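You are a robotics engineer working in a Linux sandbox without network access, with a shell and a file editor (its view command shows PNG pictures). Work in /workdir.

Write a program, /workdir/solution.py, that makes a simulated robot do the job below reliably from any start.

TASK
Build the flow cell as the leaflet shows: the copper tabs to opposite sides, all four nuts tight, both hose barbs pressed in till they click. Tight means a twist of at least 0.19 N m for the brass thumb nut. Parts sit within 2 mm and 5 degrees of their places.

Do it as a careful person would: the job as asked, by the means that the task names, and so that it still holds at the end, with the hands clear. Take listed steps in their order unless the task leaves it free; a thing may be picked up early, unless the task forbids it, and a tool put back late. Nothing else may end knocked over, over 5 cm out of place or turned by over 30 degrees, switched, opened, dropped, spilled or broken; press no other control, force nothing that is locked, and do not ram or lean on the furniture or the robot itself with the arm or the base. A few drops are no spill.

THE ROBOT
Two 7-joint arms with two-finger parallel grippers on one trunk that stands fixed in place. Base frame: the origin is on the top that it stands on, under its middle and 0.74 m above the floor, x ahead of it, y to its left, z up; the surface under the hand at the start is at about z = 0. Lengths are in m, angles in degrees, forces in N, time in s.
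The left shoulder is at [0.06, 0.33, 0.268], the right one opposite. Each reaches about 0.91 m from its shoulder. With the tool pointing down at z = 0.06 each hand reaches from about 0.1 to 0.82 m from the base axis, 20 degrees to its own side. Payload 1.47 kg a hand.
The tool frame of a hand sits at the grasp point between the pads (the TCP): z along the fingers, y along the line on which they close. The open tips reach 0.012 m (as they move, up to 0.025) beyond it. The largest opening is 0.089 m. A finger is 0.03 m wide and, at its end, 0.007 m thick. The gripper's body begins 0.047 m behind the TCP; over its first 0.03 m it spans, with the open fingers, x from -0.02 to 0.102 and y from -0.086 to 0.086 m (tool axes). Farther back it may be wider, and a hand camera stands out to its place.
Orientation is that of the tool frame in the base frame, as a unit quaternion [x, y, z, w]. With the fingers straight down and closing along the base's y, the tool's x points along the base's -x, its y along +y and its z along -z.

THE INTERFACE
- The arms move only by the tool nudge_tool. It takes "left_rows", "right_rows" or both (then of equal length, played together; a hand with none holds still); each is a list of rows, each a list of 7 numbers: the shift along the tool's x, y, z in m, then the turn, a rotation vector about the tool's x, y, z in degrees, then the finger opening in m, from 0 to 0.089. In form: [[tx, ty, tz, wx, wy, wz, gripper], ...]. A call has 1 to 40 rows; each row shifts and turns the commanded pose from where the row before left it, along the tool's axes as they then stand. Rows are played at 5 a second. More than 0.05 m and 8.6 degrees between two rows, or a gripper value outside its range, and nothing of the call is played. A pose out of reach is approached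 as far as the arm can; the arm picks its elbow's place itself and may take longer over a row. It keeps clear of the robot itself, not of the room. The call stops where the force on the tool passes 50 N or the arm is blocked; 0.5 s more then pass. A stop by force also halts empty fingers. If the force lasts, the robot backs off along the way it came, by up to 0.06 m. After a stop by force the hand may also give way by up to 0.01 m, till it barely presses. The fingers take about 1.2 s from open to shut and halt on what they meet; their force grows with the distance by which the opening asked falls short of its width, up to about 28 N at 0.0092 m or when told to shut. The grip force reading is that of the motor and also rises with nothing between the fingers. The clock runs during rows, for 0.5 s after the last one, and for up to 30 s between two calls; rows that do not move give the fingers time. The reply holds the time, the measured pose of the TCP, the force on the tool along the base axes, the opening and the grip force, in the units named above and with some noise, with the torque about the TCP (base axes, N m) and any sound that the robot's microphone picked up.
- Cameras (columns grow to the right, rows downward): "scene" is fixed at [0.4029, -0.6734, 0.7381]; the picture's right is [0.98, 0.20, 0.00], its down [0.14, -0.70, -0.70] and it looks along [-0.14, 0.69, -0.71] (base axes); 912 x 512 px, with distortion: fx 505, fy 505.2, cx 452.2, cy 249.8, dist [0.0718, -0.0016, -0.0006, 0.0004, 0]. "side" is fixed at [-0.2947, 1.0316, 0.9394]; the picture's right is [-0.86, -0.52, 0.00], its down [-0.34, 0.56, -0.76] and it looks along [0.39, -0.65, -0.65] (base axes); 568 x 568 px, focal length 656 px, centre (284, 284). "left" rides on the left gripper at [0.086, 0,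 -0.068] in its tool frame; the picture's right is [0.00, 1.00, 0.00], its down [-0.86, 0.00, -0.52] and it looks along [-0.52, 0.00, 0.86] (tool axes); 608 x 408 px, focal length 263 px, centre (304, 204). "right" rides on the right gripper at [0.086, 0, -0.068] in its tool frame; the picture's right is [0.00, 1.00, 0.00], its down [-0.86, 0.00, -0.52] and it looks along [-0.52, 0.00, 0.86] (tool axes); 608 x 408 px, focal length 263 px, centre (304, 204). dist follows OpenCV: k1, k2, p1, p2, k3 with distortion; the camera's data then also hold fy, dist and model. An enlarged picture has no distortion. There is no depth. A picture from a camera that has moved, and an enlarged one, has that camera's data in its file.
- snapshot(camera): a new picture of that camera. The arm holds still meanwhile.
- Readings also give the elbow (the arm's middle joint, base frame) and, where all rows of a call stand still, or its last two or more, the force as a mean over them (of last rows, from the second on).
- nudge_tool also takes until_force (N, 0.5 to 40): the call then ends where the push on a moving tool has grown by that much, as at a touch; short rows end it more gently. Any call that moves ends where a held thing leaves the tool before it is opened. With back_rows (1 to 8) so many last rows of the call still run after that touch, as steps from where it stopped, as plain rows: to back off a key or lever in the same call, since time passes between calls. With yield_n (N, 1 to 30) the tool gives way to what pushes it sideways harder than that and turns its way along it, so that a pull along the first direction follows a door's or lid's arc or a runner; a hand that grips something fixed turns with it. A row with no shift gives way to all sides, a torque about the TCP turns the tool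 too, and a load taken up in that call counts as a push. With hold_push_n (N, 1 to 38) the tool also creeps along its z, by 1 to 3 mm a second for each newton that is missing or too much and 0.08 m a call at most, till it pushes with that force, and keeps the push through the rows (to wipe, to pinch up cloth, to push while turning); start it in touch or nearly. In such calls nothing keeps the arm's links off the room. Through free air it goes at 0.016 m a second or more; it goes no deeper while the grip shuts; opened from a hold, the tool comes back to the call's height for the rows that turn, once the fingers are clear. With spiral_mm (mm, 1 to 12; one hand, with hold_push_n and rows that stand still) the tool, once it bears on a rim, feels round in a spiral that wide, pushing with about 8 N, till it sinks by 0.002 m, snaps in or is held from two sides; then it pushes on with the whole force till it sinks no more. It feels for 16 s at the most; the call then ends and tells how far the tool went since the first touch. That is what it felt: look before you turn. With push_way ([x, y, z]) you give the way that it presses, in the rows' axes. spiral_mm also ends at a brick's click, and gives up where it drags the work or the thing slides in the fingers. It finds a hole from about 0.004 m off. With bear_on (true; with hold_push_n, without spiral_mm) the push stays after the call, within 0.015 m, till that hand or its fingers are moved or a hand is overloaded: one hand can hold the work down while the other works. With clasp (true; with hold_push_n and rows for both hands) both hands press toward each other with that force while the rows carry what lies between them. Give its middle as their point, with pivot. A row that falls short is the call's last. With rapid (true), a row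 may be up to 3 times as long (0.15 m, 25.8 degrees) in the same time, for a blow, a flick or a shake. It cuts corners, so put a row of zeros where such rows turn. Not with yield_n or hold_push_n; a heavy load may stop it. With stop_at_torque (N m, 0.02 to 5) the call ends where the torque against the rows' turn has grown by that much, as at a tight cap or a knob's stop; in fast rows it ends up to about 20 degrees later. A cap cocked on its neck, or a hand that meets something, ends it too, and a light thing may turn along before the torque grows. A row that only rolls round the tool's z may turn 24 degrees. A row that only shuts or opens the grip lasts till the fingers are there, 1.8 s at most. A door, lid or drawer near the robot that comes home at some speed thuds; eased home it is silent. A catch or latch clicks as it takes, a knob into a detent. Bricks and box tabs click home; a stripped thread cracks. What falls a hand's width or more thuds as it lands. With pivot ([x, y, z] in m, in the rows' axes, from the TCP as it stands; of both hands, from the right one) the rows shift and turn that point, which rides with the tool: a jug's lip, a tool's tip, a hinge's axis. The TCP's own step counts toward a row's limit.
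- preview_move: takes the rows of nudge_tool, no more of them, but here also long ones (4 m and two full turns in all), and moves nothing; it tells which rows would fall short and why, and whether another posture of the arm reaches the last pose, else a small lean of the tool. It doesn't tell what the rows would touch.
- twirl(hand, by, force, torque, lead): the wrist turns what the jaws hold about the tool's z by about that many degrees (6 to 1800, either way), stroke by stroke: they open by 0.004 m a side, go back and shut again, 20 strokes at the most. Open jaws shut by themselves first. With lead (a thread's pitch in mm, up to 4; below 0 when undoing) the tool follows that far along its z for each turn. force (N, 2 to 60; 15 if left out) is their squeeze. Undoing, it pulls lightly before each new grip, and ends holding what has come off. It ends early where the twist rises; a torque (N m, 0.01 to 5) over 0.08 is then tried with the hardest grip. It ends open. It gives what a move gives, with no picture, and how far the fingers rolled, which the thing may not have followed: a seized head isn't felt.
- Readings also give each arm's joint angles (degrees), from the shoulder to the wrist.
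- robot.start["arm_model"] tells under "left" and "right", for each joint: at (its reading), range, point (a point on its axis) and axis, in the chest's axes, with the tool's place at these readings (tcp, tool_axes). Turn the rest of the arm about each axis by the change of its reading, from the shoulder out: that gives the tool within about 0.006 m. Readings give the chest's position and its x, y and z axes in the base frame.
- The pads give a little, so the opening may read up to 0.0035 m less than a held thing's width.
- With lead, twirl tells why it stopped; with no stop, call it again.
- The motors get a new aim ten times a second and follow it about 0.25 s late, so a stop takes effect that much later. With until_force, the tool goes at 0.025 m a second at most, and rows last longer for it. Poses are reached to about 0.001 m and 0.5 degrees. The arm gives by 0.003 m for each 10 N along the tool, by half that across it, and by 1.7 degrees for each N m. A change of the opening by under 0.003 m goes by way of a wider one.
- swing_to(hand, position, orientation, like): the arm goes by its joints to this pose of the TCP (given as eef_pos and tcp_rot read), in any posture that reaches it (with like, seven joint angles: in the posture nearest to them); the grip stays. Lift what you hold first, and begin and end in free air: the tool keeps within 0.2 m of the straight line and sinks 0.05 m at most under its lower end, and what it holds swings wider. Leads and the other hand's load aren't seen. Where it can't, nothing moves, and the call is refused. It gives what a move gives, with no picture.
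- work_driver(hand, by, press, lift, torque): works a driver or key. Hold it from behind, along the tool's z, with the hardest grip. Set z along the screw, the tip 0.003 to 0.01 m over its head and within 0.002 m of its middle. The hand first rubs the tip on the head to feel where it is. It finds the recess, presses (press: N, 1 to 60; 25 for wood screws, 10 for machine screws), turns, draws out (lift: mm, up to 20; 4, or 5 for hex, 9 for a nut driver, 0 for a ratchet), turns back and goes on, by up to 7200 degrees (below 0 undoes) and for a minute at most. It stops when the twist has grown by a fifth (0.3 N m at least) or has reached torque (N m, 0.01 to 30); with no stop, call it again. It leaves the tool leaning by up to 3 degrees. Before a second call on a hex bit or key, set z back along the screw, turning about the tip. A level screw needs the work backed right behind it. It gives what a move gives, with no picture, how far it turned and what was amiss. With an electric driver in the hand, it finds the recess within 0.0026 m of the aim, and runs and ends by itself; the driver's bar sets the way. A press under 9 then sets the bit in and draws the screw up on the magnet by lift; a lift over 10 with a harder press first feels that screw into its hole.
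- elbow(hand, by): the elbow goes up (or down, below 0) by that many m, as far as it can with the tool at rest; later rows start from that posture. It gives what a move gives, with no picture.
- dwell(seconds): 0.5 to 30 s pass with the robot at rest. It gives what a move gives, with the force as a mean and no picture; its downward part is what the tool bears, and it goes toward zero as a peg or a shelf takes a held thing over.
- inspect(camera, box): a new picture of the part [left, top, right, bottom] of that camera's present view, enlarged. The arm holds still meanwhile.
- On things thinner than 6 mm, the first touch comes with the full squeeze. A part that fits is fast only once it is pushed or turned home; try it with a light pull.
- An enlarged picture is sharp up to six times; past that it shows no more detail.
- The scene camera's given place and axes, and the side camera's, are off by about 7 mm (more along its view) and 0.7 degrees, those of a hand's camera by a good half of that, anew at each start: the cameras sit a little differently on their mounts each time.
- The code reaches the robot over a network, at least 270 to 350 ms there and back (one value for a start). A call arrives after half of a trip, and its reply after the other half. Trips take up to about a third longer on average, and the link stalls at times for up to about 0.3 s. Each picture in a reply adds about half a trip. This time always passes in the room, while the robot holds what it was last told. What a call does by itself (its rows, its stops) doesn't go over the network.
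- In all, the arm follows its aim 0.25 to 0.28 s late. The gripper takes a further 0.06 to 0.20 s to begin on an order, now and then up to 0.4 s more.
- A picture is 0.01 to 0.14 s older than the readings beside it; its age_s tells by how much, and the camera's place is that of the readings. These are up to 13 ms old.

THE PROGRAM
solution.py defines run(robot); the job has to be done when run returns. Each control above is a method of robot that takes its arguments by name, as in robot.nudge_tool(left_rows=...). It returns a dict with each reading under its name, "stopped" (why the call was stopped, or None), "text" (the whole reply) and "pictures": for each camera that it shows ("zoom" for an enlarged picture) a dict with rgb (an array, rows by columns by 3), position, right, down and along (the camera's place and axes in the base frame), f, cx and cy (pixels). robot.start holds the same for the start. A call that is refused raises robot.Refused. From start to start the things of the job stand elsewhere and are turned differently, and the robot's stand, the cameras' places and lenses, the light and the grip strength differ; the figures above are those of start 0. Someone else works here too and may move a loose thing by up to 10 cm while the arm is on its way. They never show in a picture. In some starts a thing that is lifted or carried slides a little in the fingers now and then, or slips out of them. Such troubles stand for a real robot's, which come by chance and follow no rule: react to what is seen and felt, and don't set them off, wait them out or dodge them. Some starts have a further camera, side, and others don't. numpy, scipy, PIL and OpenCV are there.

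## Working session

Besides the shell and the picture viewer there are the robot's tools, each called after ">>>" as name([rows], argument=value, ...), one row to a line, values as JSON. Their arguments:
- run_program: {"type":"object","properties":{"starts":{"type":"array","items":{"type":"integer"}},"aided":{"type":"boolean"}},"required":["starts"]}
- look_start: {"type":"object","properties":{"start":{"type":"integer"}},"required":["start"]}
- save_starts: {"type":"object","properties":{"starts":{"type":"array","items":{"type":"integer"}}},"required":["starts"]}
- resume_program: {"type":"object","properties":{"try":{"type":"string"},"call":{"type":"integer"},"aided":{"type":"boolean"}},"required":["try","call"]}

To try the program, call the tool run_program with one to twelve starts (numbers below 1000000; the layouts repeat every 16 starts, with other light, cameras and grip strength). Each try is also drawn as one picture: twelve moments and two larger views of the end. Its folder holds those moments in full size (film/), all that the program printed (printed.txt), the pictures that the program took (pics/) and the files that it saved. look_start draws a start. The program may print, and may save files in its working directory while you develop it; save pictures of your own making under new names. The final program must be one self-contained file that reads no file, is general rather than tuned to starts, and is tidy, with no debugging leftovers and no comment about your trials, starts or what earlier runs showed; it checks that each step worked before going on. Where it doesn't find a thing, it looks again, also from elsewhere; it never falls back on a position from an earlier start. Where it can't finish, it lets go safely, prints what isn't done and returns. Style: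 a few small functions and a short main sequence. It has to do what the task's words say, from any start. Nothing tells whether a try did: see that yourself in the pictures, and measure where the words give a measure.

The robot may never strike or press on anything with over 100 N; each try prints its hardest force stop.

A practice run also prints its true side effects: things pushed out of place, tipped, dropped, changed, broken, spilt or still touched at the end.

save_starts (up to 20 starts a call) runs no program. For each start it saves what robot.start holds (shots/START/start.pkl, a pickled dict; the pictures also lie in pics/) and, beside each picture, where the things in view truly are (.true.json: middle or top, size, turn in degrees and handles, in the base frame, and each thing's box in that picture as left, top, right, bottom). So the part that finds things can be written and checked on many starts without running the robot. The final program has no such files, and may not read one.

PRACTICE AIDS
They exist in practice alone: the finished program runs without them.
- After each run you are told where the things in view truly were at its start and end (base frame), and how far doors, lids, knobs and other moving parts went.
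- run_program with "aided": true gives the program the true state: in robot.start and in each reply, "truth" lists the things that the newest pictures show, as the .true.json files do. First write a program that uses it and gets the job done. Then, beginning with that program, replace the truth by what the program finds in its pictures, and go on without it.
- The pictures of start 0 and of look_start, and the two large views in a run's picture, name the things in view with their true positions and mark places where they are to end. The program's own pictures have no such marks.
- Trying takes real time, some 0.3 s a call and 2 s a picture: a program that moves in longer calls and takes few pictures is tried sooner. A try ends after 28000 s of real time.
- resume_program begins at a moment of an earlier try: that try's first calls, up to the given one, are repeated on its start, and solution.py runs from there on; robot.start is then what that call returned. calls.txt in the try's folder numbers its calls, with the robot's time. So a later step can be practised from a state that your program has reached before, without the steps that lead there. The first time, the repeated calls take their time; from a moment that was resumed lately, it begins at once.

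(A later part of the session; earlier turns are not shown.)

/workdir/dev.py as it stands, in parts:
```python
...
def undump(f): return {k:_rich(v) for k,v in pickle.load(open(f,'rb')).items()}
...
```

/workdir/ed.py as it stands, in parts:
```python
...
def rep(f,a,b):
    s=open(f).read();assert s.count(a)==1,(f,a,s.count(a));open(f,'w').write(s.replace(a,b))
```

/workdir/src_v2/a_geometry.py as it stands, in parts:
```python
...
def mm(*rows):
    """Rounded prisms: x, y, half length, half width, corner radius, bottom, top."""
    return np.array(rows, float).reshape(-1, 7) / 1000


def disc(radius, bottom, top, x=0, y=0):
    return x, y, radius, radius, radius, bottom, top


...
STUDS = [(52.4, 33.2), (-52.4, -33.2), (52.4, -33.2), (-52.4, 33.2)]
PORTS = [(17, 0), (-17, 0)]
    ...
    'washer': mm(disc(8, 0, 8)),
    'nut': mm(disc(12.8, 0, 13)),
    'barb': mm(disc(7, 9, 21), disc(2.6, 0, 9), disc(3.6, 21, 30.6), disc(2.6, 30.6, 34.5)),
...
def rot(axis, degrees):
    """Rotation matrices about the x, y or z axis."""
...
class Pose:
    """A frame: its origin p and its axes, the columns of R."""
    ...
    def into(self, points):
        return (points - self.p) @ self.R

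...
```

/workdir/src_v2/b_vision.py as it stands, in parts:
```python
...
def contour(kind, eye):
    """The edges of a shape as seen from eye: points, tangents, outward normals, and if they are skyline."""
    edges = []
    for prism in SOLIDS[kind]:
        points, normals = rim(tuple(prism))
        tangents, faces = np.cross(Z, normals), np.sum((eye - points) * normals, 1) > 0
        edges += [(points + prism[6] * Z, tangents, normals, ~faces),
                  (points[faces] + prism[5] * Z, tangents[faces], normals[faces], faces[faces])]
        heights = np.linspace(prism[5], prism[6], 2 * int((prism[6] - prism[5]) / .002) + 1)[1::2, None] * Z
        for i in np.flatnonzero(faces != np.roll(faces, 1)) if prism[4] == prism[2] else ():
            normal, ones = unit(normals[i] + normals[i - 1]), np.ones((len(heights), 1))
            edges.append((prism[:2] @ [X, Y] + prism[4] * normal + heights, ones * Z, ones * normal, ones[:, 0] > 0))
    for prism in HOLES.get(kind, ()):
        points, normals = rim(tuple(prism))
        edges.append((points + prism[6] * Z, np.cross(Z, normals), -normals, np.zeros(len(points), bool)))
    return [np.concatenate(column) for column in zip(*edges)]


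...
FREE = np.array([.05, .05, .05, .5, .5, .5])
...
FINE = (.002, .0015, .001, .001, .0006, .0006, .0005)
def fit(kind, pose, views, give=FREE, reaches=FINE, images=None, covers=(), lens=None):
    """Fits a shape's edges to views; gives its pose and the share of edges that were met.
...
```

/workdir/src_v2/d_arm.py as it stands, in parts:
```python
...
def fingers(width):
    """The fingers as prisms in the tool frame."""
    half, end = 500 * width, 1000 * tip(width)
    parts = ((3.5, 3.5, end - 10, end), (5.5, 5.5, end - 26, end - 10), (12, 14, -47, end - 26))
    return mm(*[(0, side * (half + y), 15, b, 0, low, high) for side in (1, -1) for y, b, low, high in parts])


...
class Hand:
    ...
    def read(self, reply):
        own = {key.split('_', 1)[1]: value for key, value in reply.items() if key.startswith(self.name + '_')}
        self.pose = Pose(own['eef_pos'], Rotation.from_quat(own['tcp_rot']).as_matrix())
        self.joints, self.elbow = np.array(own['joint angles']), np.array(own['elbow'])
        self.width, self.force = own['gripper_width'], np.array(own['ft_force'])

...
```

```bash
cd /workdir && cat src/f_*.py
```

```text
# ---------------------------------------------------------------- looking

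SWEEPS = {'left': ((90, (.1, .3, .5, .7, .9)), (-90, (.4, .2, 0))), 'right': ((-90, (-.2, -.4, -.6)), (90, (-.3, -.1, .1)))}


def survey(bench):
    """Takes pictures along the whole bench, each time from other places, and maps what is free of it."""
    offset, views = ((.36, 0, 0), (.31, -.06, 0), (.4, .05, 0))[bench.surveys % 3], []
    bench.surveys += 1
    for hand in sorted(bench.hands, key=lambda hand: hand is not bench.busy):
        hand.grip, own = OPEN, []
        for yaw, places in SWEEPS[hand.name]:
            for y in places:
                with suppress(Trouble):
                    bench.travel(hand, hand.facing(offset + y * Y, yaw, 41, .48))
                    own.append(hand.look())
        if own:
            hand.lens.tint = np.median(np.concatenate([view.bench_samples() for view in own]), 0)[:2]
        views += own
    chart(bench, views)
    return views


def chart(bench, views):
    """Notes where the wall and big things stand and where the bench top is vacant."""
    heights, top = bulky(views, WHOLE_BENCH), overlay(views, WHOLE_BENCH, 'bench') > .6
    bench.wall = WHOLE_BENCH[top.sum(1) * CELL > .25, 0, 0].max(initial=.6)
    bench.tall = (WHOLE_BENCH + heights[..., None] * Z)[::4, ::4][heights[::4, ::4] > 0]
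    room = cv2.distanceTransform(np.uint8(top), cv2.DIST_L2, 5) * CELL
    bench.vacant = WHOLE_BENCH[::8, ::8][room[::8, ::8] > .06]
    note('wall', bench.wall)  #D


def calibrate(bench, hand):
    """Looks at the base from several sides: tells where it is, and how the hand's camera sits."""
    views, places, pose = [], [], bench.base.pose
    for slant, reach, aside in ((36, .22, .07), (48, .25, 0), (36, .22, -.07), (26, .2, 0), (40, .21, 0)):
        with suppress(Trouble):
            places.append(bench.viewpoint(hand, pose.p + .04 * Z, slant, reach, places, aside))
    if len(places) < 4:
        return
    for place in sorted(places, key=lambda place: wrap(place.yaw - hand.bearing(place))):
        with suppress(Trouble):
            bench.travel(hand, place)
            views.append(hand.look(bench.base.cloud))
    for reaches in ((.01, .008, .006, .005, .004), (.004, .003, .003, .002), FINE, FINE):
        pose, share = fit('base', pose, views, FLAT, reaches, lens=hand.lens)
    note('calibrated', hand.name, len(views), pose, share, hand.lens.error.p * 1e3, np.degrees(turn_of(hand.lens.error.R)) * 10)  #D
    dump('calib', views=views, start=bench.base.pose)  #D
    if share > .6 and len(views) > 3:
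        bench.base.pose = pose
        bench.able.append(hand)
    else:
        hand.lens.error = Pose()


def find_base(bench):
    """Finds the base, with its x axis to the robot's left, and calibrates the cameras on it."""
    for _ in range(3):
        views = survey(bench)
        bench.base = None
        for pose in [pose for _, pose in spot('base', views, WHOLE_BENCH, (0,)) if bench.plausible('base', pose)][:2]:
            bench.base = Thing('base', pose)
            for hand in sorted(bench.hands, key=lambda hand: hand is not bench.busy):
                calibrate(bench, hand)
            if bench.able:
                return views
    raise Trouble('the base is not found')


def list_parts(bench, views):
    """Lists the parts that are still wanted where the views show them."""
    chart(bench, views)
    bench.loose = []
    for kind in sorted(set(bench.wanted), key=lambda kind: (kind in ROUND, kind)):
        found = []
        for score, pose in spot(kind, views, WHOLE_BENCH):
            doubts = sum(thing.kind == kind and thing.coincides(pose) for thing in bench.absent)
            found.append((-score * .4 ** (doubts + (apart(pose, bench.base.pose) > .65)), pose))
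        for cost, pose in by_cost(found):
            if sum(thing.kind == kind for thing in bench.loose) < bench.wanted.count(kind) and bench.plausible(kind, pose):
                bench.loose.append(Thing(kind, pose))
                note('listed', kind, pose, -cost)  #D


def locate(bench, hand, thing):
    """Looks at a thing from two sides or more, and follows it if it was moved; tells how well it was made out."""
    hand.grip, places, wide, close = OPEN, [], [], []
    heights = np.arange(0, .1 if thing.pose.p[2] > .023 else .02, .013)
    grid, expected = level(thing.middle[:2], (.16, .16), CELL), thing.pose
    kinds = ('washer', 'barb') if thing.kind in ('washer', 'barb') else (thing.kind,)
    for _ in range(4):
        places.append(bench.viewpoint(hand, thing.middle, 42, .27, places))
        bench.travel(hand, places[-1])
        wide.append(hand.look())
        found = [(score * (3 * apart(pose, expected) - 1), pose) for score, pose in spot(thing.kind, wide, grid, heights)
                 if bench.plausible(thing.kind, pose, thing)]
        note('sighted', thing.kind, by_cost(found)[:3])  #D
        thing.pose = by_cost(found)[0][1] if found else expected
        close.append(hand.look(thing.cloud))
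        if len(close) > 1:
            dump(thing.kind, wide=wide, close=close, rough=thing.pose, expected=expected, covers=bench.covers(thing))  #D
            fits = [(*estimate(kind, thing.pose, wide[-2:], close[-2:], bench.covers(thing)), kind) for kind in kinds]
            pose, share, kind = max(fits, key=share_of)
            note('measured', fits)  #D
            for view in close[-2:]: sketch(kind, view, [(kind, pose)], bench.covers(thing))  #D
            if share > (.6 if kind in ROUND else .7):
                break
    if share > .45:
        thing.kind, thing.pose, thing.snags = kind, pose, np.r_[thing.snags, clutter(wide, kind, pose)]
    return share > .45


def measure(bench, thing, target=None):
    """Measures a loose part with the hand that is likely to take it."""
    listed = Thing(thing.kind, thing.pose)
    hand = bench.plan(thing, target)[0] or min(bench.able, key=lambda hand: abs(apart(Pose(hand.shoulder), thing.pose) - .4))
    if not locate(bench, hand, thing):
        bench.loose.remove(thing)
        bench.absent.append(listed)
        raise Trouble('it is not where it seemed to be')
    if thing.kind != listed.kind:
        raise Trouble(f'what was taken for it is a {thing.kind}')


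def follow_base(bench):
    """Finds the base again, by what lies on top."""
    top = [thing for thing in (bench.base, *bench.built) if thing.kind not in ROUND][-1]
    before = top.pose
    try:
        found, after = locate(bench, bench.busy, top), top.pose
    finally:
        top.pose = before
    if found:
        turn = wrap(2 * (after.yaw - before.yaw)) / 2
        bench.move_base(Pose(after.p, rot('z', turn) @ before.R) @ before.inverse() @ bench.base.pose)


def sight_cell(bench, hand, thing):
    """Measures the cell anew, and a part on or over it; tells if that part was made out."""
    mark = next(other for other in (*bench.built, bench.base) if other.kind == ('end plate' if thing.kind == 'barb' else 'base'))
    view = hand.look(np.r_[thing.cloud, mark.cloud])
    covers = [(other.pose, SOLIDS[other.kind]) for other in {*bench.built, thing} - {mark}]
    dump('cell', view=view, base=bench.base.pose, kind=thing.kind, pose=thing.pose, covers=covers)  #D
    pose, share = polish(mark.kind, mark.pose, [view], covers, 8, FLAT)
    note('mark', pose, share)  #D
    if share < .45:
        sketch('lost' + thing.kind, view, [(mark.kind, pose)])  #D
        raise Astray('the base is not made out')
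    bench.move_base(pose @ mark.pose.inverse() @ bench.base.pose)
    pose, share = polish(thing.kind, thing.pose, [view], bench.covers(thing), 20, FREE / 10)
    note('cell', thing.kind, bench.base.pose.inverse() @ pose, share, 'moved', np.linalg.norm(pose.p - thing.pose.p) * 1e3)  #D
    sketch('cell' + thing.kind, view, [(thing.kind, pose), (mark.kind, mark.pose)])  #D
    if share > .5:
        thing.pose = levelled(pose)
    return share > .5


# ---------------------------------------------------------------- handling

def lower(hand, goal, force=4):
    """Goes to goal by touch, the last of the way slowly; tells how far before it the hand was stopped."""
    if np.linalg.norm(goal.p - hand.aim.p) < .008 or not hand.move(backed(goal, .005), step=.004, until_force=force):
        hand.move(goal, step=.001, until_force=force)
    return (goal.p - hand.pose.p) @ goal.R[:, 2]


def rise(hand, height):
    hand.shift(hand.aim + .01 * Z, step=.005)
    hand.shift(hand.aim + max(.02, height - hand.aim.p[2]) * Z)


def approach(bench, thing, target):
    """Brings a hand over a measured thing, ready to grip it; gives that hand and its pose at the grip."""
    for _ in range(4):
        hand, hold = bench.plan(thing, target)
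        if hand:
            hand.grip, tool = GRIPS[thing.kind][0] + PLAY, thing.pose @ hold
            thing.failures.append((hand, tool.R))
            note('plan', hand.name, hold, tool)  #D
            with suppress(Trouble):
                bench.travel(hand, backed(tool, .075), tool)
                return hand, tool
    raise Trouble('no hand gets at it')


def take(bench, thing, target=None):
    """Grips a measured thing."""
    kind, width = thing.kind, GRIPS[thing.kind][0]
    hand, tool = approach(bench, thing, target)
    view = hand.look(thing.cloud)
    pose, share = fit(kind, thing.pose, [view], FREE / 30, covers=bench.covers(thing))
    note('hover', pose, share)  #D
    sketch('hover' + kind, view, [(kind, pose)], bench.covers(thing))  #D
    if share < .4 or apart(pose, thing.pose) > .003:
        thing.failures.pop()
        raise Trouble('it has moved')
    hand.shift(backed(tool, .024))
    early = lower(hand, tool)
    note('early', early * 1e3)  #D
    if early > .0035:
        thing.snags = np.r_[thing.snags, hand.pose.out([(0, side * (width / 2 + .008), tip(width) - .003) for side in (1, -1)])]
        raise Trouble('the fingers meet something beside it')
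    if early > .001:
        hand.move(backed(hand.aim, .0005))
    hand.set_grip(0)
    if abs(hand.width - width) > .004:
        hand.set_grip(width + PLAY)
        raise Trouble('the fingers missed it')
    thing.failures.pop()
    bench.load, bench.held = thing, Pose(hand.pose.into(thing.pose.p) * [1, 0, 1], tool.R.T @ thing.pose.R)


def lift(bench):
    """Takes the load up, and off the studs if it is over them."""
    hand = bench.busy
    hand.shift(hand.aim + .01 * Z, step=.005)
    bottom = (hand.pose @ bench.held).p
    hand.shift(hand.aim + max(.025, (.112 - bottom[2]) * (bench.base.gap(bottom) < .01)) * Z)


def release(bench, hand, height):
    """Lets go of the load and takes the hand up."""
    bench.load.pose, width = hand.pose @ bench.held, GRIPS[bench.load.kind][0]
    bench.load.snags, bench.load = np.zeros((0, 3)), None
    hand.set_grip(width + .006)
    hand.shift(backed(hand.aim, .012), step=.005)
    hand.shift(hand.aim + max(.04, height - hand.aim.p[2]) * Z)


def set_down(bench):
    """Puts the load on a vacant piece of the bench, near the base."""
    lift(bench)
    hand, thing, places, found = bench.busy, bench.load, bench.vacant, []
    for other in bench.loose:
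        places = places[other.gap(places) > .06] if other is not thing else places
    cost = np.linalg.norm(places - bench.base.pose.p, axis=1) + .5 * np.linalg.norm(places - hand.pose.p, axis=1)
    cost += 3 * sum(np.maximum(.28 - np.linalg.norm((places - arm.shoulder)[:, :2], axis=1), 0) for arm in bench.hands)
    cost += 3 * np.maximum(.22 - places[:, 0], 0) + 3 * np.maximum(places[:, 0] - bench.base.pose.p[0] - .12, 0)
    for i in np.argsort(cost)[:40:2]:
        ways = bench.deliveries(hand, thing, bench.held, Pose(places[i]), range(0, 360, 30))
        found += [(5 * cost[i] + way, pose) for way, pose in ways[:1]]
    if not found:
        raise Trouble('there is no room to put it down')
    tool = by_cost(found)[0][1] @ bench.held.inverse()
    note('set down', by_cost(found)[0])  #D
    bench.travel(hand, tool + .04 * Z, tool)
    lower(hand, tool + -.003 * Z)
    release(bench, hand, 0)


def tool_for(bench, seat, height, offset=(0, 0)):
    """The tool's pose that has the load over its seat at some height."""
    return bench.base.pose @ Pose([*(seat.p[:2] + offset), height], seat.R) @ bench.held.inverse()


def load_height(bench):
    return (bench.busy.pose @ bench.held).p[2]


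def line_up(bench):
    """Measures how the load sits in the fingers, and the cell under it."""
    hand, thing = bench.busy, bench.load
    thing.pose = hand.pose @ bench.held
    if hand.width < GRIPS[thing.kind][0] - .006 or not sight_cell(bench, hand, thing):
        raise Trouble('it is no longer well held')
    bench.held = hand.pose.inverse() @ thing.pose


def enter(bench, seat, entry):
    """Brings the load over its pins or its hole, lines it up by sight and feels it in."""
    hand = bench.busy
    lift(bench)
    bench.travel(hand, tool_for(bench, seat, .112), tool_for(bench, seat, seat.p[2]))
    line_up(bench)
    for offset in np.array([(0, 0), (0, 0), (1, 0), (-1, 0), (0, 1), (0, -1)]) * .0008:
        if hand.move(tool_for(bench, seat, entry + .006), step=.01, until_force=6) and load_height(bench) > entry + .008:
            raise Trouble('something is in the way')
        line_up(bench)
        goal = tool_for(bench, seat, entry + .002, offset)
        for _ in range(3):
            hand.move(goal)
            if apart(hand.pose, goal) < .0005:
                break
        hand.move(goal + -.007 * Z, step=.001, until_force=8)
        note('entry', bench.base.pose.inverse() @ hand.pose @ bench.held, offset * 1e3)  #D
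        if load_height(bench) < entry - .0035:
            return
    raise Trouble('it does not go in')


def settle(bench, seat):
    """Lowers the load to its seat by touch, presses it home if it is a barb, and lets go."""
    hand, thing = bench.busy, bench.load
    if load_height(bench) - seat.p[2] > .009:
        hand.move(tool_for(bench, seat, seat.p[2] + .005), step=.003, until_force=10)
    for force in (8, 14, 22) if thing.kind == 'barb' else (5,):
        hand.move(tool_for(bench, seat, seat.p[2] - .002 - force / 3000), step=.001, until_force=force)
        if hand.clicked:
            break
    note('seated', bench.base.pose.inverse() @ hand.pose @ bench.held, hand.clicked)  #D
    if load_height(bench) > seat.p[2] + .005:
        raise Trouble('it does not go down')
    release(bench, hand, .15)
    thing.pose = bench.base.pose @ seat


def in_place(bench, thing, seat):
    """If a measured thing sits where it belongs."""
    pose = bench.base.pose.inverse() @ thing.pose
    turn = abs(wrap(pose.yaw - seat.yaw))
    turn = 0 if thing.kind in ROUND else turn if thing.kind == 'collector' else min(turn, 180 - turn)
    return apart(pose, seat) < .002 and abs(pose.p[2] - seat.p[2]) < .0018 and pose.tilt < 5 and turn < 4


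def recover(bench):
    """After a mishap: puts down what is still held, and gets the hand clear."""
    hand, thing = bench.busy, bench.load
    if thing:
        with suppress(Trouble):
            hand.set_grip(0)
            if hand.width > .004:
                return set_down(bench)
    if bench.load:
        with suppress(Trouble):
            hand.set_grip(0)
            if hand.width > .004:
                lower(hand, hand.aim + -load_height(bench) * Z)
            release(bench, hand, 0)
        bench.load, thing.pose = None, Pose([*thing.pose.p[:2], .035], rot('z', thing.pose.yaw))
    elif hand.pose.p[2] < .13:
        with suppress(Trouble):
            hand.shift(backed(hand.aim, .03), step=.01)
            hand.shift(hand.aim + .03 * Z)


def persist(bench, what, step, *arguments):
    """Repeats a step till it has worked."""
    for _ in range(12):
        try:
            return step(bench, *arguments)
        except Trouble as trouble:
            print(f'{what}: {trouble}')
            note('TROUBLE', what, trouble)  #D
            recover(bench)
            if isinstance(trouble, Astray):
                with suppress(Trouble):
                    follow_base(bench)
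    raise Trouble(f'{what} did not work')


def uncover(bench, thing):
    """Lays a graphite plate flat on the bench if it lies on other things; tells if it did."""
    if thing in bench.loose:
        measure(bench, thing)
        if thing.pose.tilt > 5 or thing.pose.p[2] > .005:
            take(bench, thing)
            set_down(bench)
            return True


def pick(bench, kind):
    """A loose part of some kind, first one that lies on top of others; looks round if none is known."""
    if not any(thing.kind == kind for thing in bench.loose):
        list_parts(bench, survey(bench))
    things = [thing for thing in bench.loose if thing.kind == kind]
    if not things:
        raise Trouble('none is in sight')
    return max(things, key=lambda thing: thing.pose.p[2] > .023)


def install(bench, kind, seat, entry):
    """Fetches a part and puts it in its place."""
    thing = pick(bench, kind)
    note('====', kind, thing.pose)  #D
    measure(bench, thing, bench.base.pose @ seat)
    if kind == 'barb' or not in_place(bench, thing, seat):
        entered = kind == 'barb' and apart(thing.pose, bench.base.pose @ seat) < .002 and thing.pose.p[2] < entry - .003
        take(bench, thing, bench.base.pose @ seat)
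        ways = bench.deliveries(bench.busy, thing, bench.held, bench.base.pose @ seat)
        if not ways:
            raise Trouble('it has to be gripped anew')
        facing = bench.base.pose.inverse() @ (Pose(ways[0][1].p, rot('z', thing.pose.yaw)) if entered else ways[0][1])
        if not entered:
            enter(bench, facing, entry)
        settle(bench, facing)
        if not sight_cell(bench, bench.busy, thing) or not in_place(bench, thing, seat):
            raise Trouble('it is not seen in its place')
    thing.pose = bench.base.pose @ seat
    bench.loose.remove(thing)
    bench.wanted.remove(kind)
    bench.built.append(thing)


def nut_grip(bench, nut):
    """The hand and its tool's pose that turn a nut most easily."""
    ways, points = [], bench.obstacles(nut)
    for hand in bench.able:
        tools = [nut.pose @ grasp('nut', spin) for spin in range(0, 360, 30)]
        strains = [min(hand.strain(tool), 6) for tool in tools]
        ways += [(strain + 2 * np.mean(strains) + .5 * (hand is not bench.busy), hand, tool)
                 for strain, tool in zip(strains, tools) if bench.free(hand, tool + .002 * Z, .036, points, 0)]
    if not ways:
        raise Trouble('no hand gets at it')
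    return by_cost(ways)[0][1:]


def screw(bench, nut, torque):
    """Turns a nut down till its twist reaches torque; tells how far it turned."""
    hand, tool = nut_grip(bench, nut)
    hand.grip, rolled, stud = .036, 0, bench.base.pose.into(nut.pose.p)[:2]
    bench.travel(hand, tool + .03 * Z, tool)
    for _ in range(5):
        sight_cell(bench, hand, nut)
        nut.pose = bench.base.pose @ Pose([*stud, np.clip(nut.pose.p[2], .0822, .089)])
        if lower(hand, Pose((nut.pose @ grasp('nut', 0)).p, down(hand.pose.yaw + 180))) > .003:
            raise Trouble('the fingers do not get round it')
        reply = hand.call('twirl', hand=hand.name, by=1500, lead=1, force=15, torque=torque)
        note('twirl', reply['text'][-700:].replace('\n', ' | '))  #D
        hand.grip, rolled = .036, rolled + reply['fingers rolled']
        nut.pose.p[2] = max(nut.pose.p[2] - reply['fingers rolled'] / 360e3, .0825)
        if reply['stopped']:
            break
    rise(hand, .15)
    if 'twist' not in str(reply['stopped']) or nut.pose.p[2] > .0845:
        raise Trouble(f'it is not down ({reply["stopped"]})')
    return rolled
```

```bash
cd /workdir && cat src/g_*.py dbg.py build.py dev.py ed.py L.sh smoke.sh t7.py
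```

```text
# ---------------------------------------------------------------- the job

def seat(height, place=(0, 0), yaw=0):
    return Pose(np.array([*place, height]) / 1000, rot('z', yaw))


PLATES = [('collector', seat(19), .069), ('graphite', seat(22), .069), ('gasket', seat(34), .069),
          ('membrane', seat(36.5), .069), ('gasket', seat(40.5), .069), ('graphite', seat(43), .069),
          ('collector', seat(55, yaw=180), .069), ('insulator', seat(58), .069), ('end plate', seat(63), .0945)]
WASHERS = [('washer', seat(75, stud), .0945) for stud in STUDS]
NUTS = [('nut', seat(88.6, stud), .0945) for stud in STUDS]
BARBS = [('barb', seat(80.5, port), .089) for port in PORTS]
SNUG, TIGHT = .05, .25


def prepare(bench):
    """Finds the base and the parts, and takes the graphite plates off what they may cover."""
    list_parts(bench, find_base(bench))
    plates = [thing for thing in bench.loose if thing.kind == 'graphite']
    if any([persist(bench, 'uncovering the parts', uncover, plate) for plate in plates]):
        list_parts(bench, survey(bench))


def tighten(bench):
    """Runs the nuts down, then tightens them crosswise till none turns any more."""
    nuts = [thing for thing in bench.built if thing.kind == 'nut']
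    for torque in (SNUG, TIGHT, TIGHT, TIGHT):
        if max([persist(bench, 'turning a nut', screw, nut, torque) for nut in nuts]) < 45 and torque == TIGHT:
            break


def put_in(bench, parts):
    for part in parts:
        persist(bench, f'putting in the {part[0]}', install, *part)


def run(robot):
    robot = Logged(robot)  #D
    bench, tight = Bench(robot), False
    bench.wanted = [kind for kind, _, _ in PLATES + WASHERS + NUTS + BARBS]
    try:
        prepare(bench)
        put_in(bench, PLATES + WASHERS + NUTS)
        tighten(bench)
        tight = True
        put_in(bench, BARBS)
        print('The flow cell is built.')
    except Trouble as trouble:
        print(f'Stopped: {trouble}. Not put in: {", ".join(bench.wanted)}.' + ' The nuts are not tight.' * (not tight))
    for hand in bench.hands:
        with suppress(Trouble):
            bench.park(hand)
import time as _time, pickle as _pickle, base64 as _b64
np.set_printoptions(precision=1,suppress=True,linewidth=220)
_S={'n':0,'t':0,'k':0}
def _f(x):
    if isinstance(x,Pose): return '(%.1f %.1f %.1f y%.1f t%.1f)'%(*(x.p*1e3),x.yaw,x.tilt)
    if isinstance(x,(float,np.floating)): return '%.3f'%x
    if isinstance(x,(list,tuple)): return '['+' '.join(map(_f,x))+']'
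    return str(x)
def note(*a):
    with open('log.txt','a') as f: f.write('%d %.0fs '%(_S['n'],_S['t'])+' '.join(map(_f,a))+'\n')
def sketch(tag,view,things,covers=()):
    im=view.rgb.copy()
    for kind,pose in things:
        for u,v in view.project(pose.out(visible_edges(kind,pose,view,covers)[0]))+.5: im[int(v),int(u)]=(0,255,0)
    _S['k']+=1;cv2.imwrite('k%03d_%d_%s.jpg'%(_S['k'],_S['n'],tag.replace(' ','')),im[...,::-1])
def _plain(x):
    if isinstance(x,View): return ('V',cv2.imencode('.png',x.rgb)[1],_plain(x.told),_plain(x.lens.error),x.lens.tint,x.f,x.centre,_plain(x.fingers))
    if isinstance(x,Pose): return ('P',x.p,x.R)
    if isinstance(x,(list,tuple)): return [_plain(y) for y in x]
    return x
def dump(tag,**kw):
    _pickle.dump({k:_plain(v) for k,v in kw.items()},open('d%04d_%s.pkl'%(_S['n'],tag.replace(' ','')),'wb'))
def keep(name,state):
    _pickle.dump(state,open('state_%d_%s.pkl'%(_S['n'],name),'wb'))
class Logged:
    def __init__(s,r): s._r=r;s.start=r.start;s.Refused=r.Refused
    def __getattr__(s,name):
        def call(**kw):
            _S['n']+=1
            with open('clock.txt','a') as f: f.write('%d %s %.2f %.2f %.2f\n'%(_S['n'],name,_S['t'],_time.time(),_time.process_time()))
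            try: r=getattr(s._r,name)(**kw)
            except s._r.Refused as e: note('  REFUSED',name,str(e)[:300]);raise
            _S['t']=r.get('time',_S['t'])
            if name in('snapshot','inspect','preview_move'): return r
            h=kw.get('hand') or ('left' if 'left_rows' in kw else 'right' if 'right_rows' in kw else _S.get('h','left'));_S['h']=h
            opts={k:v for k,v in kw.items() if k not in('left_rows','right_rows','hand','position','orientation','like')}
            extra={k:(str(v).replace('the force on the tool changed by as much as was asked','FORCE').split('; the commanded')[0] if k=='stopped' else v) for k,v in r.items() if not k.startswith(('left_','right_','chest')) and k not in('text','truth','pictures','time') and 'allow' not in k and v is not None}
            note('   ',h[0],name[:5],len(kw.get(h+'_rows',())),opts or '',Pose(r[h+'_eef_pos'],Rotation.from_quat(r[h+'_tcp_rot']).as_matrix()),'F',np.array(r[h+'_ft_force']),'w%.1f/%.0f'%(r[h+'_gripper_width']*1e3,r[h+'_gripper_force']),'J',np.round(r[h+'_joint angles']).astype(int).tolist() if name=='swing_to' or len(kw.get(h+'_rows',()))>4 else '',extra or '',r['text'][-500:] if name=='twirl' and 0 else '')
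            return r
        return call

def fixstart(robot):
    """After a resume robot.start is only a reply: add what the true start holds."""
    st=dict(robot.start);robot.start=st
    for h in('left','right'):
        r=robot._r.snapshot(camera=h);st['pictures']=dict(st.get('pictures') or {},**r['pictures'])
    if 'left_eef_pos' not in st: st.update({k:v for k,v in robot._r.dwell(seconds=.5).items() if k!='pictures'});_S['n']+=1
    st.setdefault('arm_model',{h:dict(point=[[.06,y,0]],range=[[-175.0, 175.0], [-116.0, 118.0], [-175.0, 175.0], [-3.0, 181.0], [-175.0, 175.0], [-95.0, 178.0], [-175.0, 175.0]]) for h,y in(('left',.33),('right',-.33))});_S['n']+=2
import sys,glob,re
parts=[open(f).read().rstrip('\n')+'\n' for f in sorted(glob.glob('/workdir/src/[a-z]_*.py'))]
s='\n\n'.join(parts)
if sys.argv[1:]==['final']:
    s=''.join(l for l in s.splitlines(True) if not l.rstrip().endswith('#D'))
else:
    s+='\n\n'+open('/workdir/dbg.py').read()
    for f in sys.argv[1:]: s+='\n'+open(f).read()
compile(s,'solution.py','exec')
open('/workdir/solution.py','w').write(s)
import glob,json,os
for _f in sorted(glob.glob('/workdir/src/[a-f]_*.py')): exec(compile(open(_f).read(),_f,'exec'))
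from ortho import load
from mont import mont
np.set_printoptions(precision=2,suppress=True,linewidth=200)
def draw(view,things,covers=(),scale=1,crop=None):
    im=cv2.resize(view.rgb,None,fx=scale,fy=scale,interpolation=cv2.INTER_CUBIC)
    for kind,pose in things:
        e=visible_edges(kind,pose,view,covers)
        for u,v in (view.project(pose.out(e[0]))+.5)*scale: im[int(v),int(u)]=(0,255,0)
    if crop: h,w=im.shape[:2]; im=im[h//2-crop:h//2+crop,w//2-crop:w//2+crop]
    return im
def show(p): return '%s yaw %.2f tilt %.2f'%(p.p*1000,p.yaw,p.tilt)
import pickle
def views_of(s):
    d=glob.glob(f'/workdir/runs/02[01]_start{s}/survey.pkl')[0];lens={'left':Lens(),'right':Lens()};out=[]
    for name,yaw,y,rgb,p,R,f,c,hp,hR,w in pickle.load(open(d,'rb')):
        v=View(dict(right=R[:,0],down=R[:,1],along=R[:,2],position=p,f=f,cx=c[0]+.5,cy=c[1]+.5,rgb=rgb),lens[name],[(Pose(hp,hR),fingers(w))])
        v.name,v.yaw,v.y=name,yaw,y;out.append(v)
    return out
def tinted(s):
    vs=views_of(s)
    for name in('left','right'):
        own=[v for v in vs if v.name==name]
        own[0].lens.tint=np.median(np.concatenate([v.bench_samples() for v in own]),0)[:2]
    return vs
K={'curre':'collector','graph':'graphite','gaske':'gasket','membr':'membrane','insul':'insulator','end p':'end plate','sprin':'washer','brass':'nut'}
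def _rich(x):
    if isinstance(x,tuple) and x[0]=='P': return Pose(x[1],x[2])
    if isinstance(x,tuple) and x[0]=='V':
        _,png,told,err,tint,f,c,fing=x;told=_rich(told);l=Lens();l.error=_rich(err);l.tint=tint;R=told.R
        return View(dict(right=R[:,0],down=R[:,1],along=R[:,2],position=told.p,f=f,cx=c[0]+.5,cy=c[1]+.5,rgb=cv2.imdecode(png,-1)),l,_rich(fing))
    if isinstance(x,list): return [_rich(y) for y in x]
    return x
def undump(f): return {k:_rich(v) for k,v in pickle.load(open(f,'rb')).items()}
def note(*a): pass
def sketch(*a): pass
def dump(*a,**k): pass
def sub(f,a,b,new):
    s=open(f).read();i=s.index(a);j=s.index(b,i) if b else len(s)
    open(f,'w').write(s[:i]+new+s[j:])
def rep(f,a,b):
    s=open(f).read();assert s.count(a)==1,(f,a,s.count(a));open(f,'w').write(s.replace(a,b))
# L.sh DIR FROM TO [regex to drop] : compact log between two call numbers
awk -v a=$2 -v b=$3 '$1>=a && $1<=b' $1/log.txt | grep -v -E "${4:-^$}" | grep -v -E "^[0-9]+ [0-9]+s twirl " | sed -E "s/^([0-9]+) [0-9]+s +/\1 /; s/'stopped': 'stopped in row ([0-9]+)[^,]*FORCE'.*/STOP\1/; s/the twist at the wrist rose to the torque asked for/TWIST/; s/'by': 1500, 'lead': 1, 'force': 15, //; s/'until_force': /uf/; s/ would fall short: row [0-9, ]*//; s/ \(1 is at the shoulder\)//; s/ J +(\{|$)/ \1/; s/  +/ /g" | cut -c1-${W:-170}
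mkdir -p /tmp/m && cd /tmp/m && rm -f log.txt *.jpg *.pkl && python3 -c "
import sys,re;sys.path.insert(0,'/workdir')
from mock import Mock
s=open('/workdir/solution.py').read()
s=re.sub(r'(share|seen) (>|<|<=) \.\d+',r'\1 \2 -1',s).replace('apart(pose, thing.pose) > .003','0').replace('def in_place(bench, thing, seat):','def in_place(bench, thing, seat):\n    return apart(bench.base.pose@seat,thing.pose)<.03').replace('lens=hand.lens','lens=None')
open('s.py','w').write(s)
exec(compile(s,'s.py','exec'));run(Mock(${1:-0}))"
from dev import *
import sys,time,re
for f in sorted(sum([glob.glob(a) for a in sys.argv[1:]],[])):
    kind=re.search(r'd\d+_(\w+)\.pkl',f).group(1).replace('endplate','end plate')
    if kind in('cell','calib'): continue
    d=undump(f);t=time.time()
    p,s=estimate(kind,d['rough'],d['wide'],d['close'],d['covers'])
    print(f[5:],show(p),'%.2f'%s,'%.1fs'%(time.time()-t),flush=True)
```

```bash
cd /workdir && python3 build.py && ls runs | tail -20 && for s in 0 2 9 15; do echo == $s; grep -E "====| entry |seated|TROUBLE" runs/023_start$s/log.txt | sed -E 's/^([0-9]+) ([0-9]+s) /\1 \2 /' | cut -c1-100 | awk '/====/{printf "\n%s %s %s: ",$1,$2,$4; next} /entry/{printf "E%s,%s,%s ",$4,$5,$6; next} /seated/{printf "S%s ",$6; next} {printf "T "}' | tail -14; echo; done; nproc
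```

```text
020_start7
021_start10
021_start11
021_start12
021_start13
021_start14
021_start15
021_start8
021_start9
022_start0
022_start11
022_start3
022_start5
023_start0
023_start15
023_start2
023_start4
023_start9
024_start0
024_start2
== 0
320 565s insulator: E(-0.1,-0.1,64.4 S58.4 
350 614s end: E(-0.5,-0.2,90.3 S63.7 
384 673s washer: E(51.8,33.8,89.5 S74.4 
414 726s washer: E(-51.8,-33.9,93.8 E(-50.8,-33.3,93.7 E(-52.1,-33.3,93.8 E(-52.8,-32.8,89.7 S75.1 
463 800s washer: E(52.5,-33.6,93.1 E(51.8,-34.6,93.0 E(52.5,-34.4,92.7 E(52.1,-34.3,92.8 E(52.1,-33.3,92.9 E(52.2,-34.1,93.1 T 
522 902s washer: E(52.2,-34.4,94.4 E(52.2,-33.3,93.9 E(53.6,-33.9,94.2 E(51.3,-32.8,94.0 E(52.2,-31.6,90.0 S74.6 
576 989s washer: E(-51.7,33.4,93.4 E(-52.8,32.9,94.4 E(-51.2,33.4,89.9 S74.6 
615 1050s nut: E(51.6,33.1,93.9 E(53.9,33.2,93.0 E(53.9,32.9,92.9 E(51.3,32.3,89.6 S88.1 
660 1131s nut: E(-52.8,-33.1,92.7 E(-53.1,-33.1,92.8 E(-51.5,-33.9,88.4 S87.3 T 
700 1198s nut: 
708 1207s nut: E(51.7,-33.9,93.6 E(52.8,-33.9,93.4 E(53.7,-32.6,89.4 S86.9 
753 1289s nut: E(-51.9,32.6,92.7 E(-52.3,32.6,93.0 E(-51.0,33.3,93.4 E(-52.8,32.4,93.6 E(-52.6,33.7,89.3 S89.3 T T T T T T T T T T T 
1068 2739s barb: E(17.6,-0.1,85.0 S81.7 
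1101 2797s barb: E(-17.0,0.2,83.8 S81.9 
== 2
688 1206s washer: E(53.7,-34.0,94.9 E(53.8,-33.8,94.5 E(53.9,-33.6,94.1 E(52.0,-33.1,89.5 S75.8 
734 1287s washer: E(-51.6,32.8,93.4 E(-51.4,32.7,92.6 E(-51.3,34.2,93.6 E(-52.6,33.1,93.3 E(-51.2,33.5,92.7 E(-51.0,32.4,92.5 T 
797 1392s washer: E(-52.8,34.3,93.6 E(-51.7,32.3,93.2 E(-50.8,32.8,92.8 E(-53.1,34.0,88.6 S74.2 
846 1470s nut: E(53.6,31.8,91.5 E(52.8,32.6,92.3 E(53.6,33.1,92.5 E(52.3,33.1,92.1 E(53.6,33.0,92.1 E(52.4,31.9,92.6 T 
907 1566s nut: E(53.2,33.5,93.2 E(53.8,32.7,92.9 E(54.0,32.8,93.5 E(51.1,33.9,88.5 S87.4 
949 1629s nut: E(-52.0,-33.3,93.0 E(-52.2,-32.9,93.3 E(-50.6,-33.5,92.9 E(-52.3,-33.2,93.1 E(-52.7,-32.9,92.5 E(-51.9,-33.8,93.1 T 
1013 1733s nut: E(-51.3,-33.3,92.9 E(-52.3,-33.7,92.9 E(-50.4,-33.6,93.2 E(-52.1,-33.7,93.1 E(-51.9,-33.3,92.7 E(-52.0,-34.8,93.3 T 
1073 1822s nut: E(-52.2,-33.6,94.5 E(-51.3,-33.5,94.4 E(-51.1,-33.4,94.3 E(-52.9,-32.1,90.1 S87.8 
1120 1886s nut: E(52.9,-33.1,91.8 E(53.4,-34.0,91.1 E(54.0,-33.5,91.0 S90.9 T 
1161 1950s nut: T 
1176 1981s nut: E(52.1,-33.5,90.9 S88.6 
1207 2025s nut: E(-51.8,33.1,93.8 E(-52.6,32.9,93.7 E(-51.9,31.9,90.8 S87.2 T T T T 
1426 3132s barb: E(17.6,0.1,83.9 S82.0 
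1457 3185s barb: E(-16.7,-0.2,92.3 E(-14.9,-1.0,92.1 E(-15.9,-0.3,92.1 E(-19.0,0.4,84.7 S83.5 
== 9
640 1156s washer: T 
648 1174s washer: T 
656 1190s washer: E(-52.8,32.3,91.1 E(-53.8,33.1,89.2 S73.3 T 
696 1265s washer: E(-51.2,32.1,94.9 E(-51.3,32.6,94.7 E(-51.4,33.6,89.6 S74.3 
742 1351s nut: E(52.5,33.1,91.6 E(51.6,33.1,91.4 E(53.4,32.7,91.2 E(51.4,32.6,91.7 E(51.7,34.4,91.5 E(53.1,31.7,91.7 T 
807 1481s nut: E(53.2,32.2,93.2 E(52.9,33.7,90.1 S89.3 
841 1536s nut: E(-51.4,-33.5,93.5 E(-51.9,-33.2,93.9 E(-51.6,-33.7,93.7 E(-52.4,-32.8,93.2 E(-52.8,-32.1,89.3 S87.5 T 
893 1624s nut: 
901 1639s nut: E(52.7,-33.2,91.6 E(52.2,-33.2,92.2 E(53.7,-33.9,92.5 E(50.1,-33.1,89.3 S85.6 
946 1719s nut: E(-52.2,34.2,89.2 S88.2 T 
1119 2785s barb: E(17.0,0.6,83.1 S80.1 T 
1150 2837s barb: S80.8 
1184 2910s barb: E(-17.0,0.6,89.7 E(-15.6,-0.3,90.3 E(-15.4,-0.4,90.8 E(-16.5,-0.3,90.4 E(-15.8,0.4,90.0 E(-17.2,-1.3,89.7 T 
1245 3016s barb: E(-16.6,-0.1,90.3 E(-15.9,0.5,89.6 E(-15.8,0.3,90.3 E(-18.3,-0.0,84.4 S81.0 
== 15
907 1542s nut: E(-52.6,-33.2,93.4 T 
954 1618s nut: E(-51.9,-34.0,92.7 E(-52.4,-33.7,93.8 E(-51.3,-34.2,94.6 E(-53.2,-33.6,93.5 E(-52.9,-32.0,90.2 S88.7 
1000 1696s nut: T 
1017 1725s nut: T 
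1038 1764s nut: T 
1058 1802s nut: T 
1074 1827s nut: T 
1082 1838s nut: T 
1097 1868s nut: T 
1112 1892s nut: T 
1123 1906s nut: T 
1138 1930s nut: T 
1149 1947s nut: T 
1157 1956s nut: T 
2
```

```bash
cd /workdir && python3 - <<'E'
from ed import *
rep('src/a_geometry.py',"'nut': mm(disc(12.8, 0, 13)),","'nut': mm(disc(12.8, 4, 13), disc(8, 0, 4)),")
rep('src/b_vision.py',"""        edges += [(points + prism[6] * Z, tangents, normals, ~faces),
                  (points[faces] + prism[5] * Z, tangents[faces], normals[faces], faces[faces])]
""","""        for end, out in ((prism[5], -1), (prism[6], 1)):
            shown = out * (eye[2] - end) > 0
            edges.append([column[faces | shown] for column in (points + end * Z, tangents, normals + out * Z, faces != shown)])
""")
rep('src/b_vision.py',"""        edges.append((points + prism[6] * Z, np.cross(Z, normals), -normals, np.zeros(len(points), bool)))
""","""        end = prism[6] if eye[2] > prism[5] else prism[5]
        edges.append((points + end * Z, np.cross(Z, normals), -normals, np.zeros(len(points), bool)))
""")
E
cat > t9.py <<'E'
from dev import *
import re,sys
np.set_printoptions(precision=1,suppress=True,linewidth=200)
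EP=Pose([0,0,.063])
for s in (0,2,9,15):
    D=f'runs/023_start{s}';L=open(D+'/log.txt').read().splitlines()
    ds=sorted(glob.glob(D+'/d*_cell.pkl'));ns=[int(re.search(r'd(\d+)',f).group(1)) for f in ds]
    last=None;st=None
    for l in L:
        n=int(l.split()[0])
        if '====' in l: st=n;kind=l.split()[3]
        m=re.search(r' nudge .*\((\S+) (\S+) (\S+) y(\S+) t(\S+)\) F',l)
        if m: last=np.array(m.groups(),float)
        if ' seated ' in l and kind in('washer','nut','barb'):
            own=[f for f,k in zip(ds,ns) if st<k<n]
            aft=[f for f,k in zip(ds,ns) if k>n]
            if not own: continue
            d=undump(own[0]);v=d['view'];h=v.fingers[0][0]
            z0={'washer':.075,'nut':.0886,'barb':.0805}[kind]
            a=undump(aft[0]);cov=[c for c in a['covers'] if len(c[1])!=2 or c[1][0,2]<.06]
            ep,sh=fit('end plate',a['base']@EP,[a['view']],np.array([.003,.003,.002,1e-5,1e-5,.05]),(.004,.003,.003,.002)+FINE,covers=[c for c in cov if c[0].p[2]>.07])
            holes=np.array(PORTS if kind=='barb' else STUDS)/1e3
            def err(p):
                w=p.p-h.p+last[:3]/1e3;q=ep.into(w)[:2];k=np.linalg.norm(holes-q,axis=1).argmin()
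                e=np.r_[(ep.R[:2,:2]@(q-holes[k])),w[2]-z0]
                return e@rot('z',h.yaw)*1e3
            out=[err(d['pose'])];shs=[]
            for give in (FREE/10,np.array([.002,.002,.0003,.05,.05,.05]),np.array([.002,.002,.0002,.01,.01,.01])):
                p,sh2=fit(kind,d['pose'],[v],give,(.003,.002)+FINE);out.append(err(p));shs.append(sh2)
            print(s,n,kind,'t%2.0f'%h.tilt,'ep z %.1f %.2f'%(ep.p[2]*1e3,sh),*out,np.array(shs)*10)
E
python3 t9.py
```

```text
0 410 washer t 0 ep z 62.7 0.86 [ 0.5  0.2 -0.8] [-0.8  0.3 -0.8] [-0.8  0.3 -0.8] [-0.8  0.3 -0.8] [9.6 9.6 9.6]
0 459 washer t 0 ep z 63.7 0.83 [-2.8  0.3 -0.5] [-4.1  0.5 -0.7] [-3.9  0.5 -0.5] [-3.9  0.5 -0.5] [9.3 9.3 9.3]
0 572 washer t 0 ep z 62.7 0.85 [ 2.2 -1.  -1. ] [ 3.2 -0.7 -2. ] [ 2.8 -0.9 -1. ] [ 2.8 -0.9 -1. ] [3.7 3.4 3.2]
0 611 washer t 0 ep z 62.9 0.82 [ 0.3  0.7 -0.3] [-0.6  0.7 -1.1] [ 0.2  0.7 -0.3] [ 0.2  0.7 -0.3] [9.6 9.6 9.8]
0 656 nut t 0 ep z 62.7 0.86 [-0.6  0.5 -0.3] [-1.3  0.7 -0.1] [-1.3  0.7 -0.2] [-1.5  0.8 -0.3] [ 9.8  9.8 10. ]
0 696 nut t 0 ep z 62.3 0.84 [-0.9  0.7 -0. ] [-1.7  0.1 -2.3] [-0.3  0.2 -0. ] [-0.2  0.2 -0. ] [8.9 7.1 7.5]
0 749 nut t 0 ep z 63.0 0.84 [ 0.   0.1 -0.2] [-0.9  0.1 -0.3] [-0.8  0.1 -0.2] [-1.1  0.2 -0.2] [9.6 9.8 9.6]
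0 802 nut t 0 ep z 63.5 0.92 [0.5 0.1 0. ] [-0.9 -0.2 -1.4] [ 0.5 -0.1  0. ] [ 0.5 -0.1  0. ] [9.5 8.7 8.5]
0 1097 barb t 0 ep z 63.1 0.87 [ 1.  -0.  -1.1] [ 0.4 -0.1  0.1] [-0.4  0.1 -1. ] [-0.6  0.1 -1.1] [7.3 7.6 7.2]
0 1128 barb t 0 ep z 62.9 0.92 [-1.1  0.7 -0.8] [-0.7  1.   0.6] [-1.9  1.  -0.8] [-1.9  1.  -0.8] [7.6 7.7 6.6]
2 626 washer t 0 ep z 64.7 0.87 [-1.3 -0.5  0.9] [-2.4 -0.4  0.5] [-2.  -0.4  0.9] [-1.9 -0.4  0.9] [9.8 9.8 9.8]
2 684 washer t 0 ep z 64.6 0.87 [ 0.7 -0.2  1. ] [-0.7  0.6 -0.5] [0.8 0.6 1. ] [0.8 0.6 1. ] [9.4 9.4 9.6]
2 730 washer t15 ep z 64.6 0.75 [0.4 0.4 0.8] [-0.5  0.3  1.1] [-0.7  0.3  0.8] [-0.6  0.3  0.8] [9.6 9.6 9.6]
2 842 washer t 0 ep z 64.9 0.88 [-1.  -0.2  0.7] [-2.4  0.  -0. ] [-1.7  0.   0.7] [-1.6  0.1  0.7] [8.8 8.8 8.8]
2 945 nut t 0 ep z 64.7 0.87 [-1.9 -0.1  0.2] [-2.4 -0.2 -1.6] [-1.2 -0.3  0.2] [-1.2 -0.2  0.2] [9.6 7.5 7.6]
2 1116 nut t 0 ep z 64.7 0.90 [-0.7 -0.4  0.2] [-2.1 -0.7  0. ] [-1.9 -0.7  0.2] [-2.  -0.7  0.2] [9.8 9.6 9.6]
2 1157 nut t15 ep z 64.4 0.76 [-0.9  0.2  7. ] [-1.   0.4  6.8] [-0.9  0.3  7. ] [-1.   0.3  7. ] [9.3 9.3 9.6]
2 1203 nut t15 ep z 64.3 0.92 [-1.4 -1.4  0.3] [-2.5 -1.2 -0.4] [-1.5 -1.2  0.3] [-1.6 -1.1  0.3] [9.  9.2 8.5]
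2 1244 nut t 0 ep z 64.1 0.88 [ 0.6 -0.   0.4] [-0.2  0.7 -0.1] [0.3 0.5 0.4] [0.  0.6 0.4] [9.8 9.8 9.8]
2 1453 barb t 0 ep z 64.8 0.84 [ 0.5 -0.7  0.2] [-0.5 -0.6  1.4] [-1.  -0.5  0.2] [-1.2 -0.5  0.2] [7.9 7.6 6.8]
2 1499 barb t 0 ep z 65.0 0.90 [-0.2 -0.3  0.5] [0.  0.2 1.5] [-0.8  0.3  0.5] [-0.8  0.2  0.5] [8.  8.4 8.1]
9 530 washer t15 ep z 63.5 0.70 [0.2 0.  0.9] [-0.2  0.6 -0.6] [0.5 0.4 0.9] [0.5 0.4 0.9] [9.  8.  7.3]
9 565 washer t 0 ep z 63.8 0.66 [-0.2  0.2 -0.4] [-1.2  0.4 -0.7] [-1.   0.4 -0.4] [-0.9  0.4 -0.4] [9.8 9.6 9.6]
9 607 washer t15 ep z 62.1 0.61 [ 0.5 -0.4  1.7] [-0.   0.4  0. ] [1.  0.3 1.6] [1.  0.3 1.6] [9.8 9.  8.5]
9 692 washer t30 ep z 63.1 0.74 [10.2  1.8  1.7] [9.6 1.9 1.8] [9.7 1.9 1.8] [9.6 1.8 1.8] [6.9 6.7 6.7]
9 738 washer t15 ep z 64.4 0.86 [-0.6 -0.4 -0.7] [-2.2  0.  -0.7] [-2.2  0.  -0.7] [-2.3  0.  -0.7] [9.6 9.6 9.6]
9 837 nut t15 ep z 63.7 0.71 [ 1.1 -0.2  0.6] [-1.2  0.3 -0.4] [0.2 0.2 0.6] [0.5 0.3 0.6] [9.  9.5 6.4]
9 889 nut t 0 ep z 64.0 0.81 [-0.5 -0.4 -0. ] [-2.  -0.2 -1.3] [-0.8 -0.3 -0. ] [-0.9 -0.2 -0. ] [9.8 9.4 9.3]
9 942 nut t15 ep z 63.8 0.65 [-2.8 -0.5  0.2] [-4.3  0.3 -1.1] [-3.6  0.3  0.2] [-3.7  0.4  0.2] [9.6 9.6 9.4]
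9 973 nut t15 ep z 64.4 0.84 [-0.9 -0.3 -0.6] [-2.7 -0.1 -0.6] [-2.6 -0.2 -0.6] [-2.7 -0.2 -0.6] [9.3 9.3 9.3]
9 1146 barb t 0 ep z 63.8 0.67 [ 0.3 -0.1 -0. ] [-0.5 -0.2 -0.2] [-0.2 -0.2 -0. ] [-0.4 -0.2 -0. ] [7.3 7.2 7.3]
9 1284 barb t 0 ep z 63.4 0.79 [-0.7 -1.9 -0.4] [-0.3 -1.5  0.3] [-0.7 -1.5 -0.3] [-0.7 -1.6 -0.4] [7.5 7.7 7.7]
15 538 washer t15 ep z 62.8 0.80 [ 1.  -0.2  1.3] [-1.9 -0.8  0.6] [-0.7 -0.7  1.3] [-0.7 -0.7  1.3] [9.1 8.3 8.9]
15 650 washer t15 ep z 63.0 0.84 [0.9 0.7 0.2] [-2.2 -0.4 -0.5] [-1.  -0.3  0.2] [-1.  -0.3  0.2] [9.4 9.1 8.9]
15 706 washer t 0 ep z 63.3 0.89 [ 1.2  1.2 -0.5] [-1.   0.3 -1.6] [ 0.1  0.5 -0.5] [ 0.1  0.4 -0.5] [8.  7.1 7.3]
15 757 washer t15 ep z 63.2 0.87 [-0.8 -1.7 -0.6] [-3.7 -3.  -1.5] [-2.1 -2.6 -0.6] [-2.2 -2.6 -0.6] [9.1 8.5 8.3]
15 790 nut t 0 ep z 62.4 0.82 [-0.7 -0.4 -0.5] [-1.8  0.2 -0.7] [-1.6  0.2 -0.5] [-1.8  0.2 -0.5] [9.6 9.6 9.3]
15 824 nut t 0 ep z 63.2 0.53 [ 4.9 -3.9  1.3] [ 2.8 -4.2  1.7] [ 2.8 -3.9  1.3] [ 2.7 -4.1  1.3] [5.9 5.  5.2]
15 892 nut t 0 ep z 63.1 0.54 [8.4 1.6 2.9] [6.1 1.2 0.8] [8.3 1.5 2.9] [8.3 1.5 2.9] [8.9 6.1 6.3]
15 996 nut t15 ep z 62.6 0.79 [-0.   0.8  0.3] [-3.7 -0.2 -0.7] [-1.7  0.   0.3] [-1.8  0.   0.3] [8.5 6.  6.8]
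```

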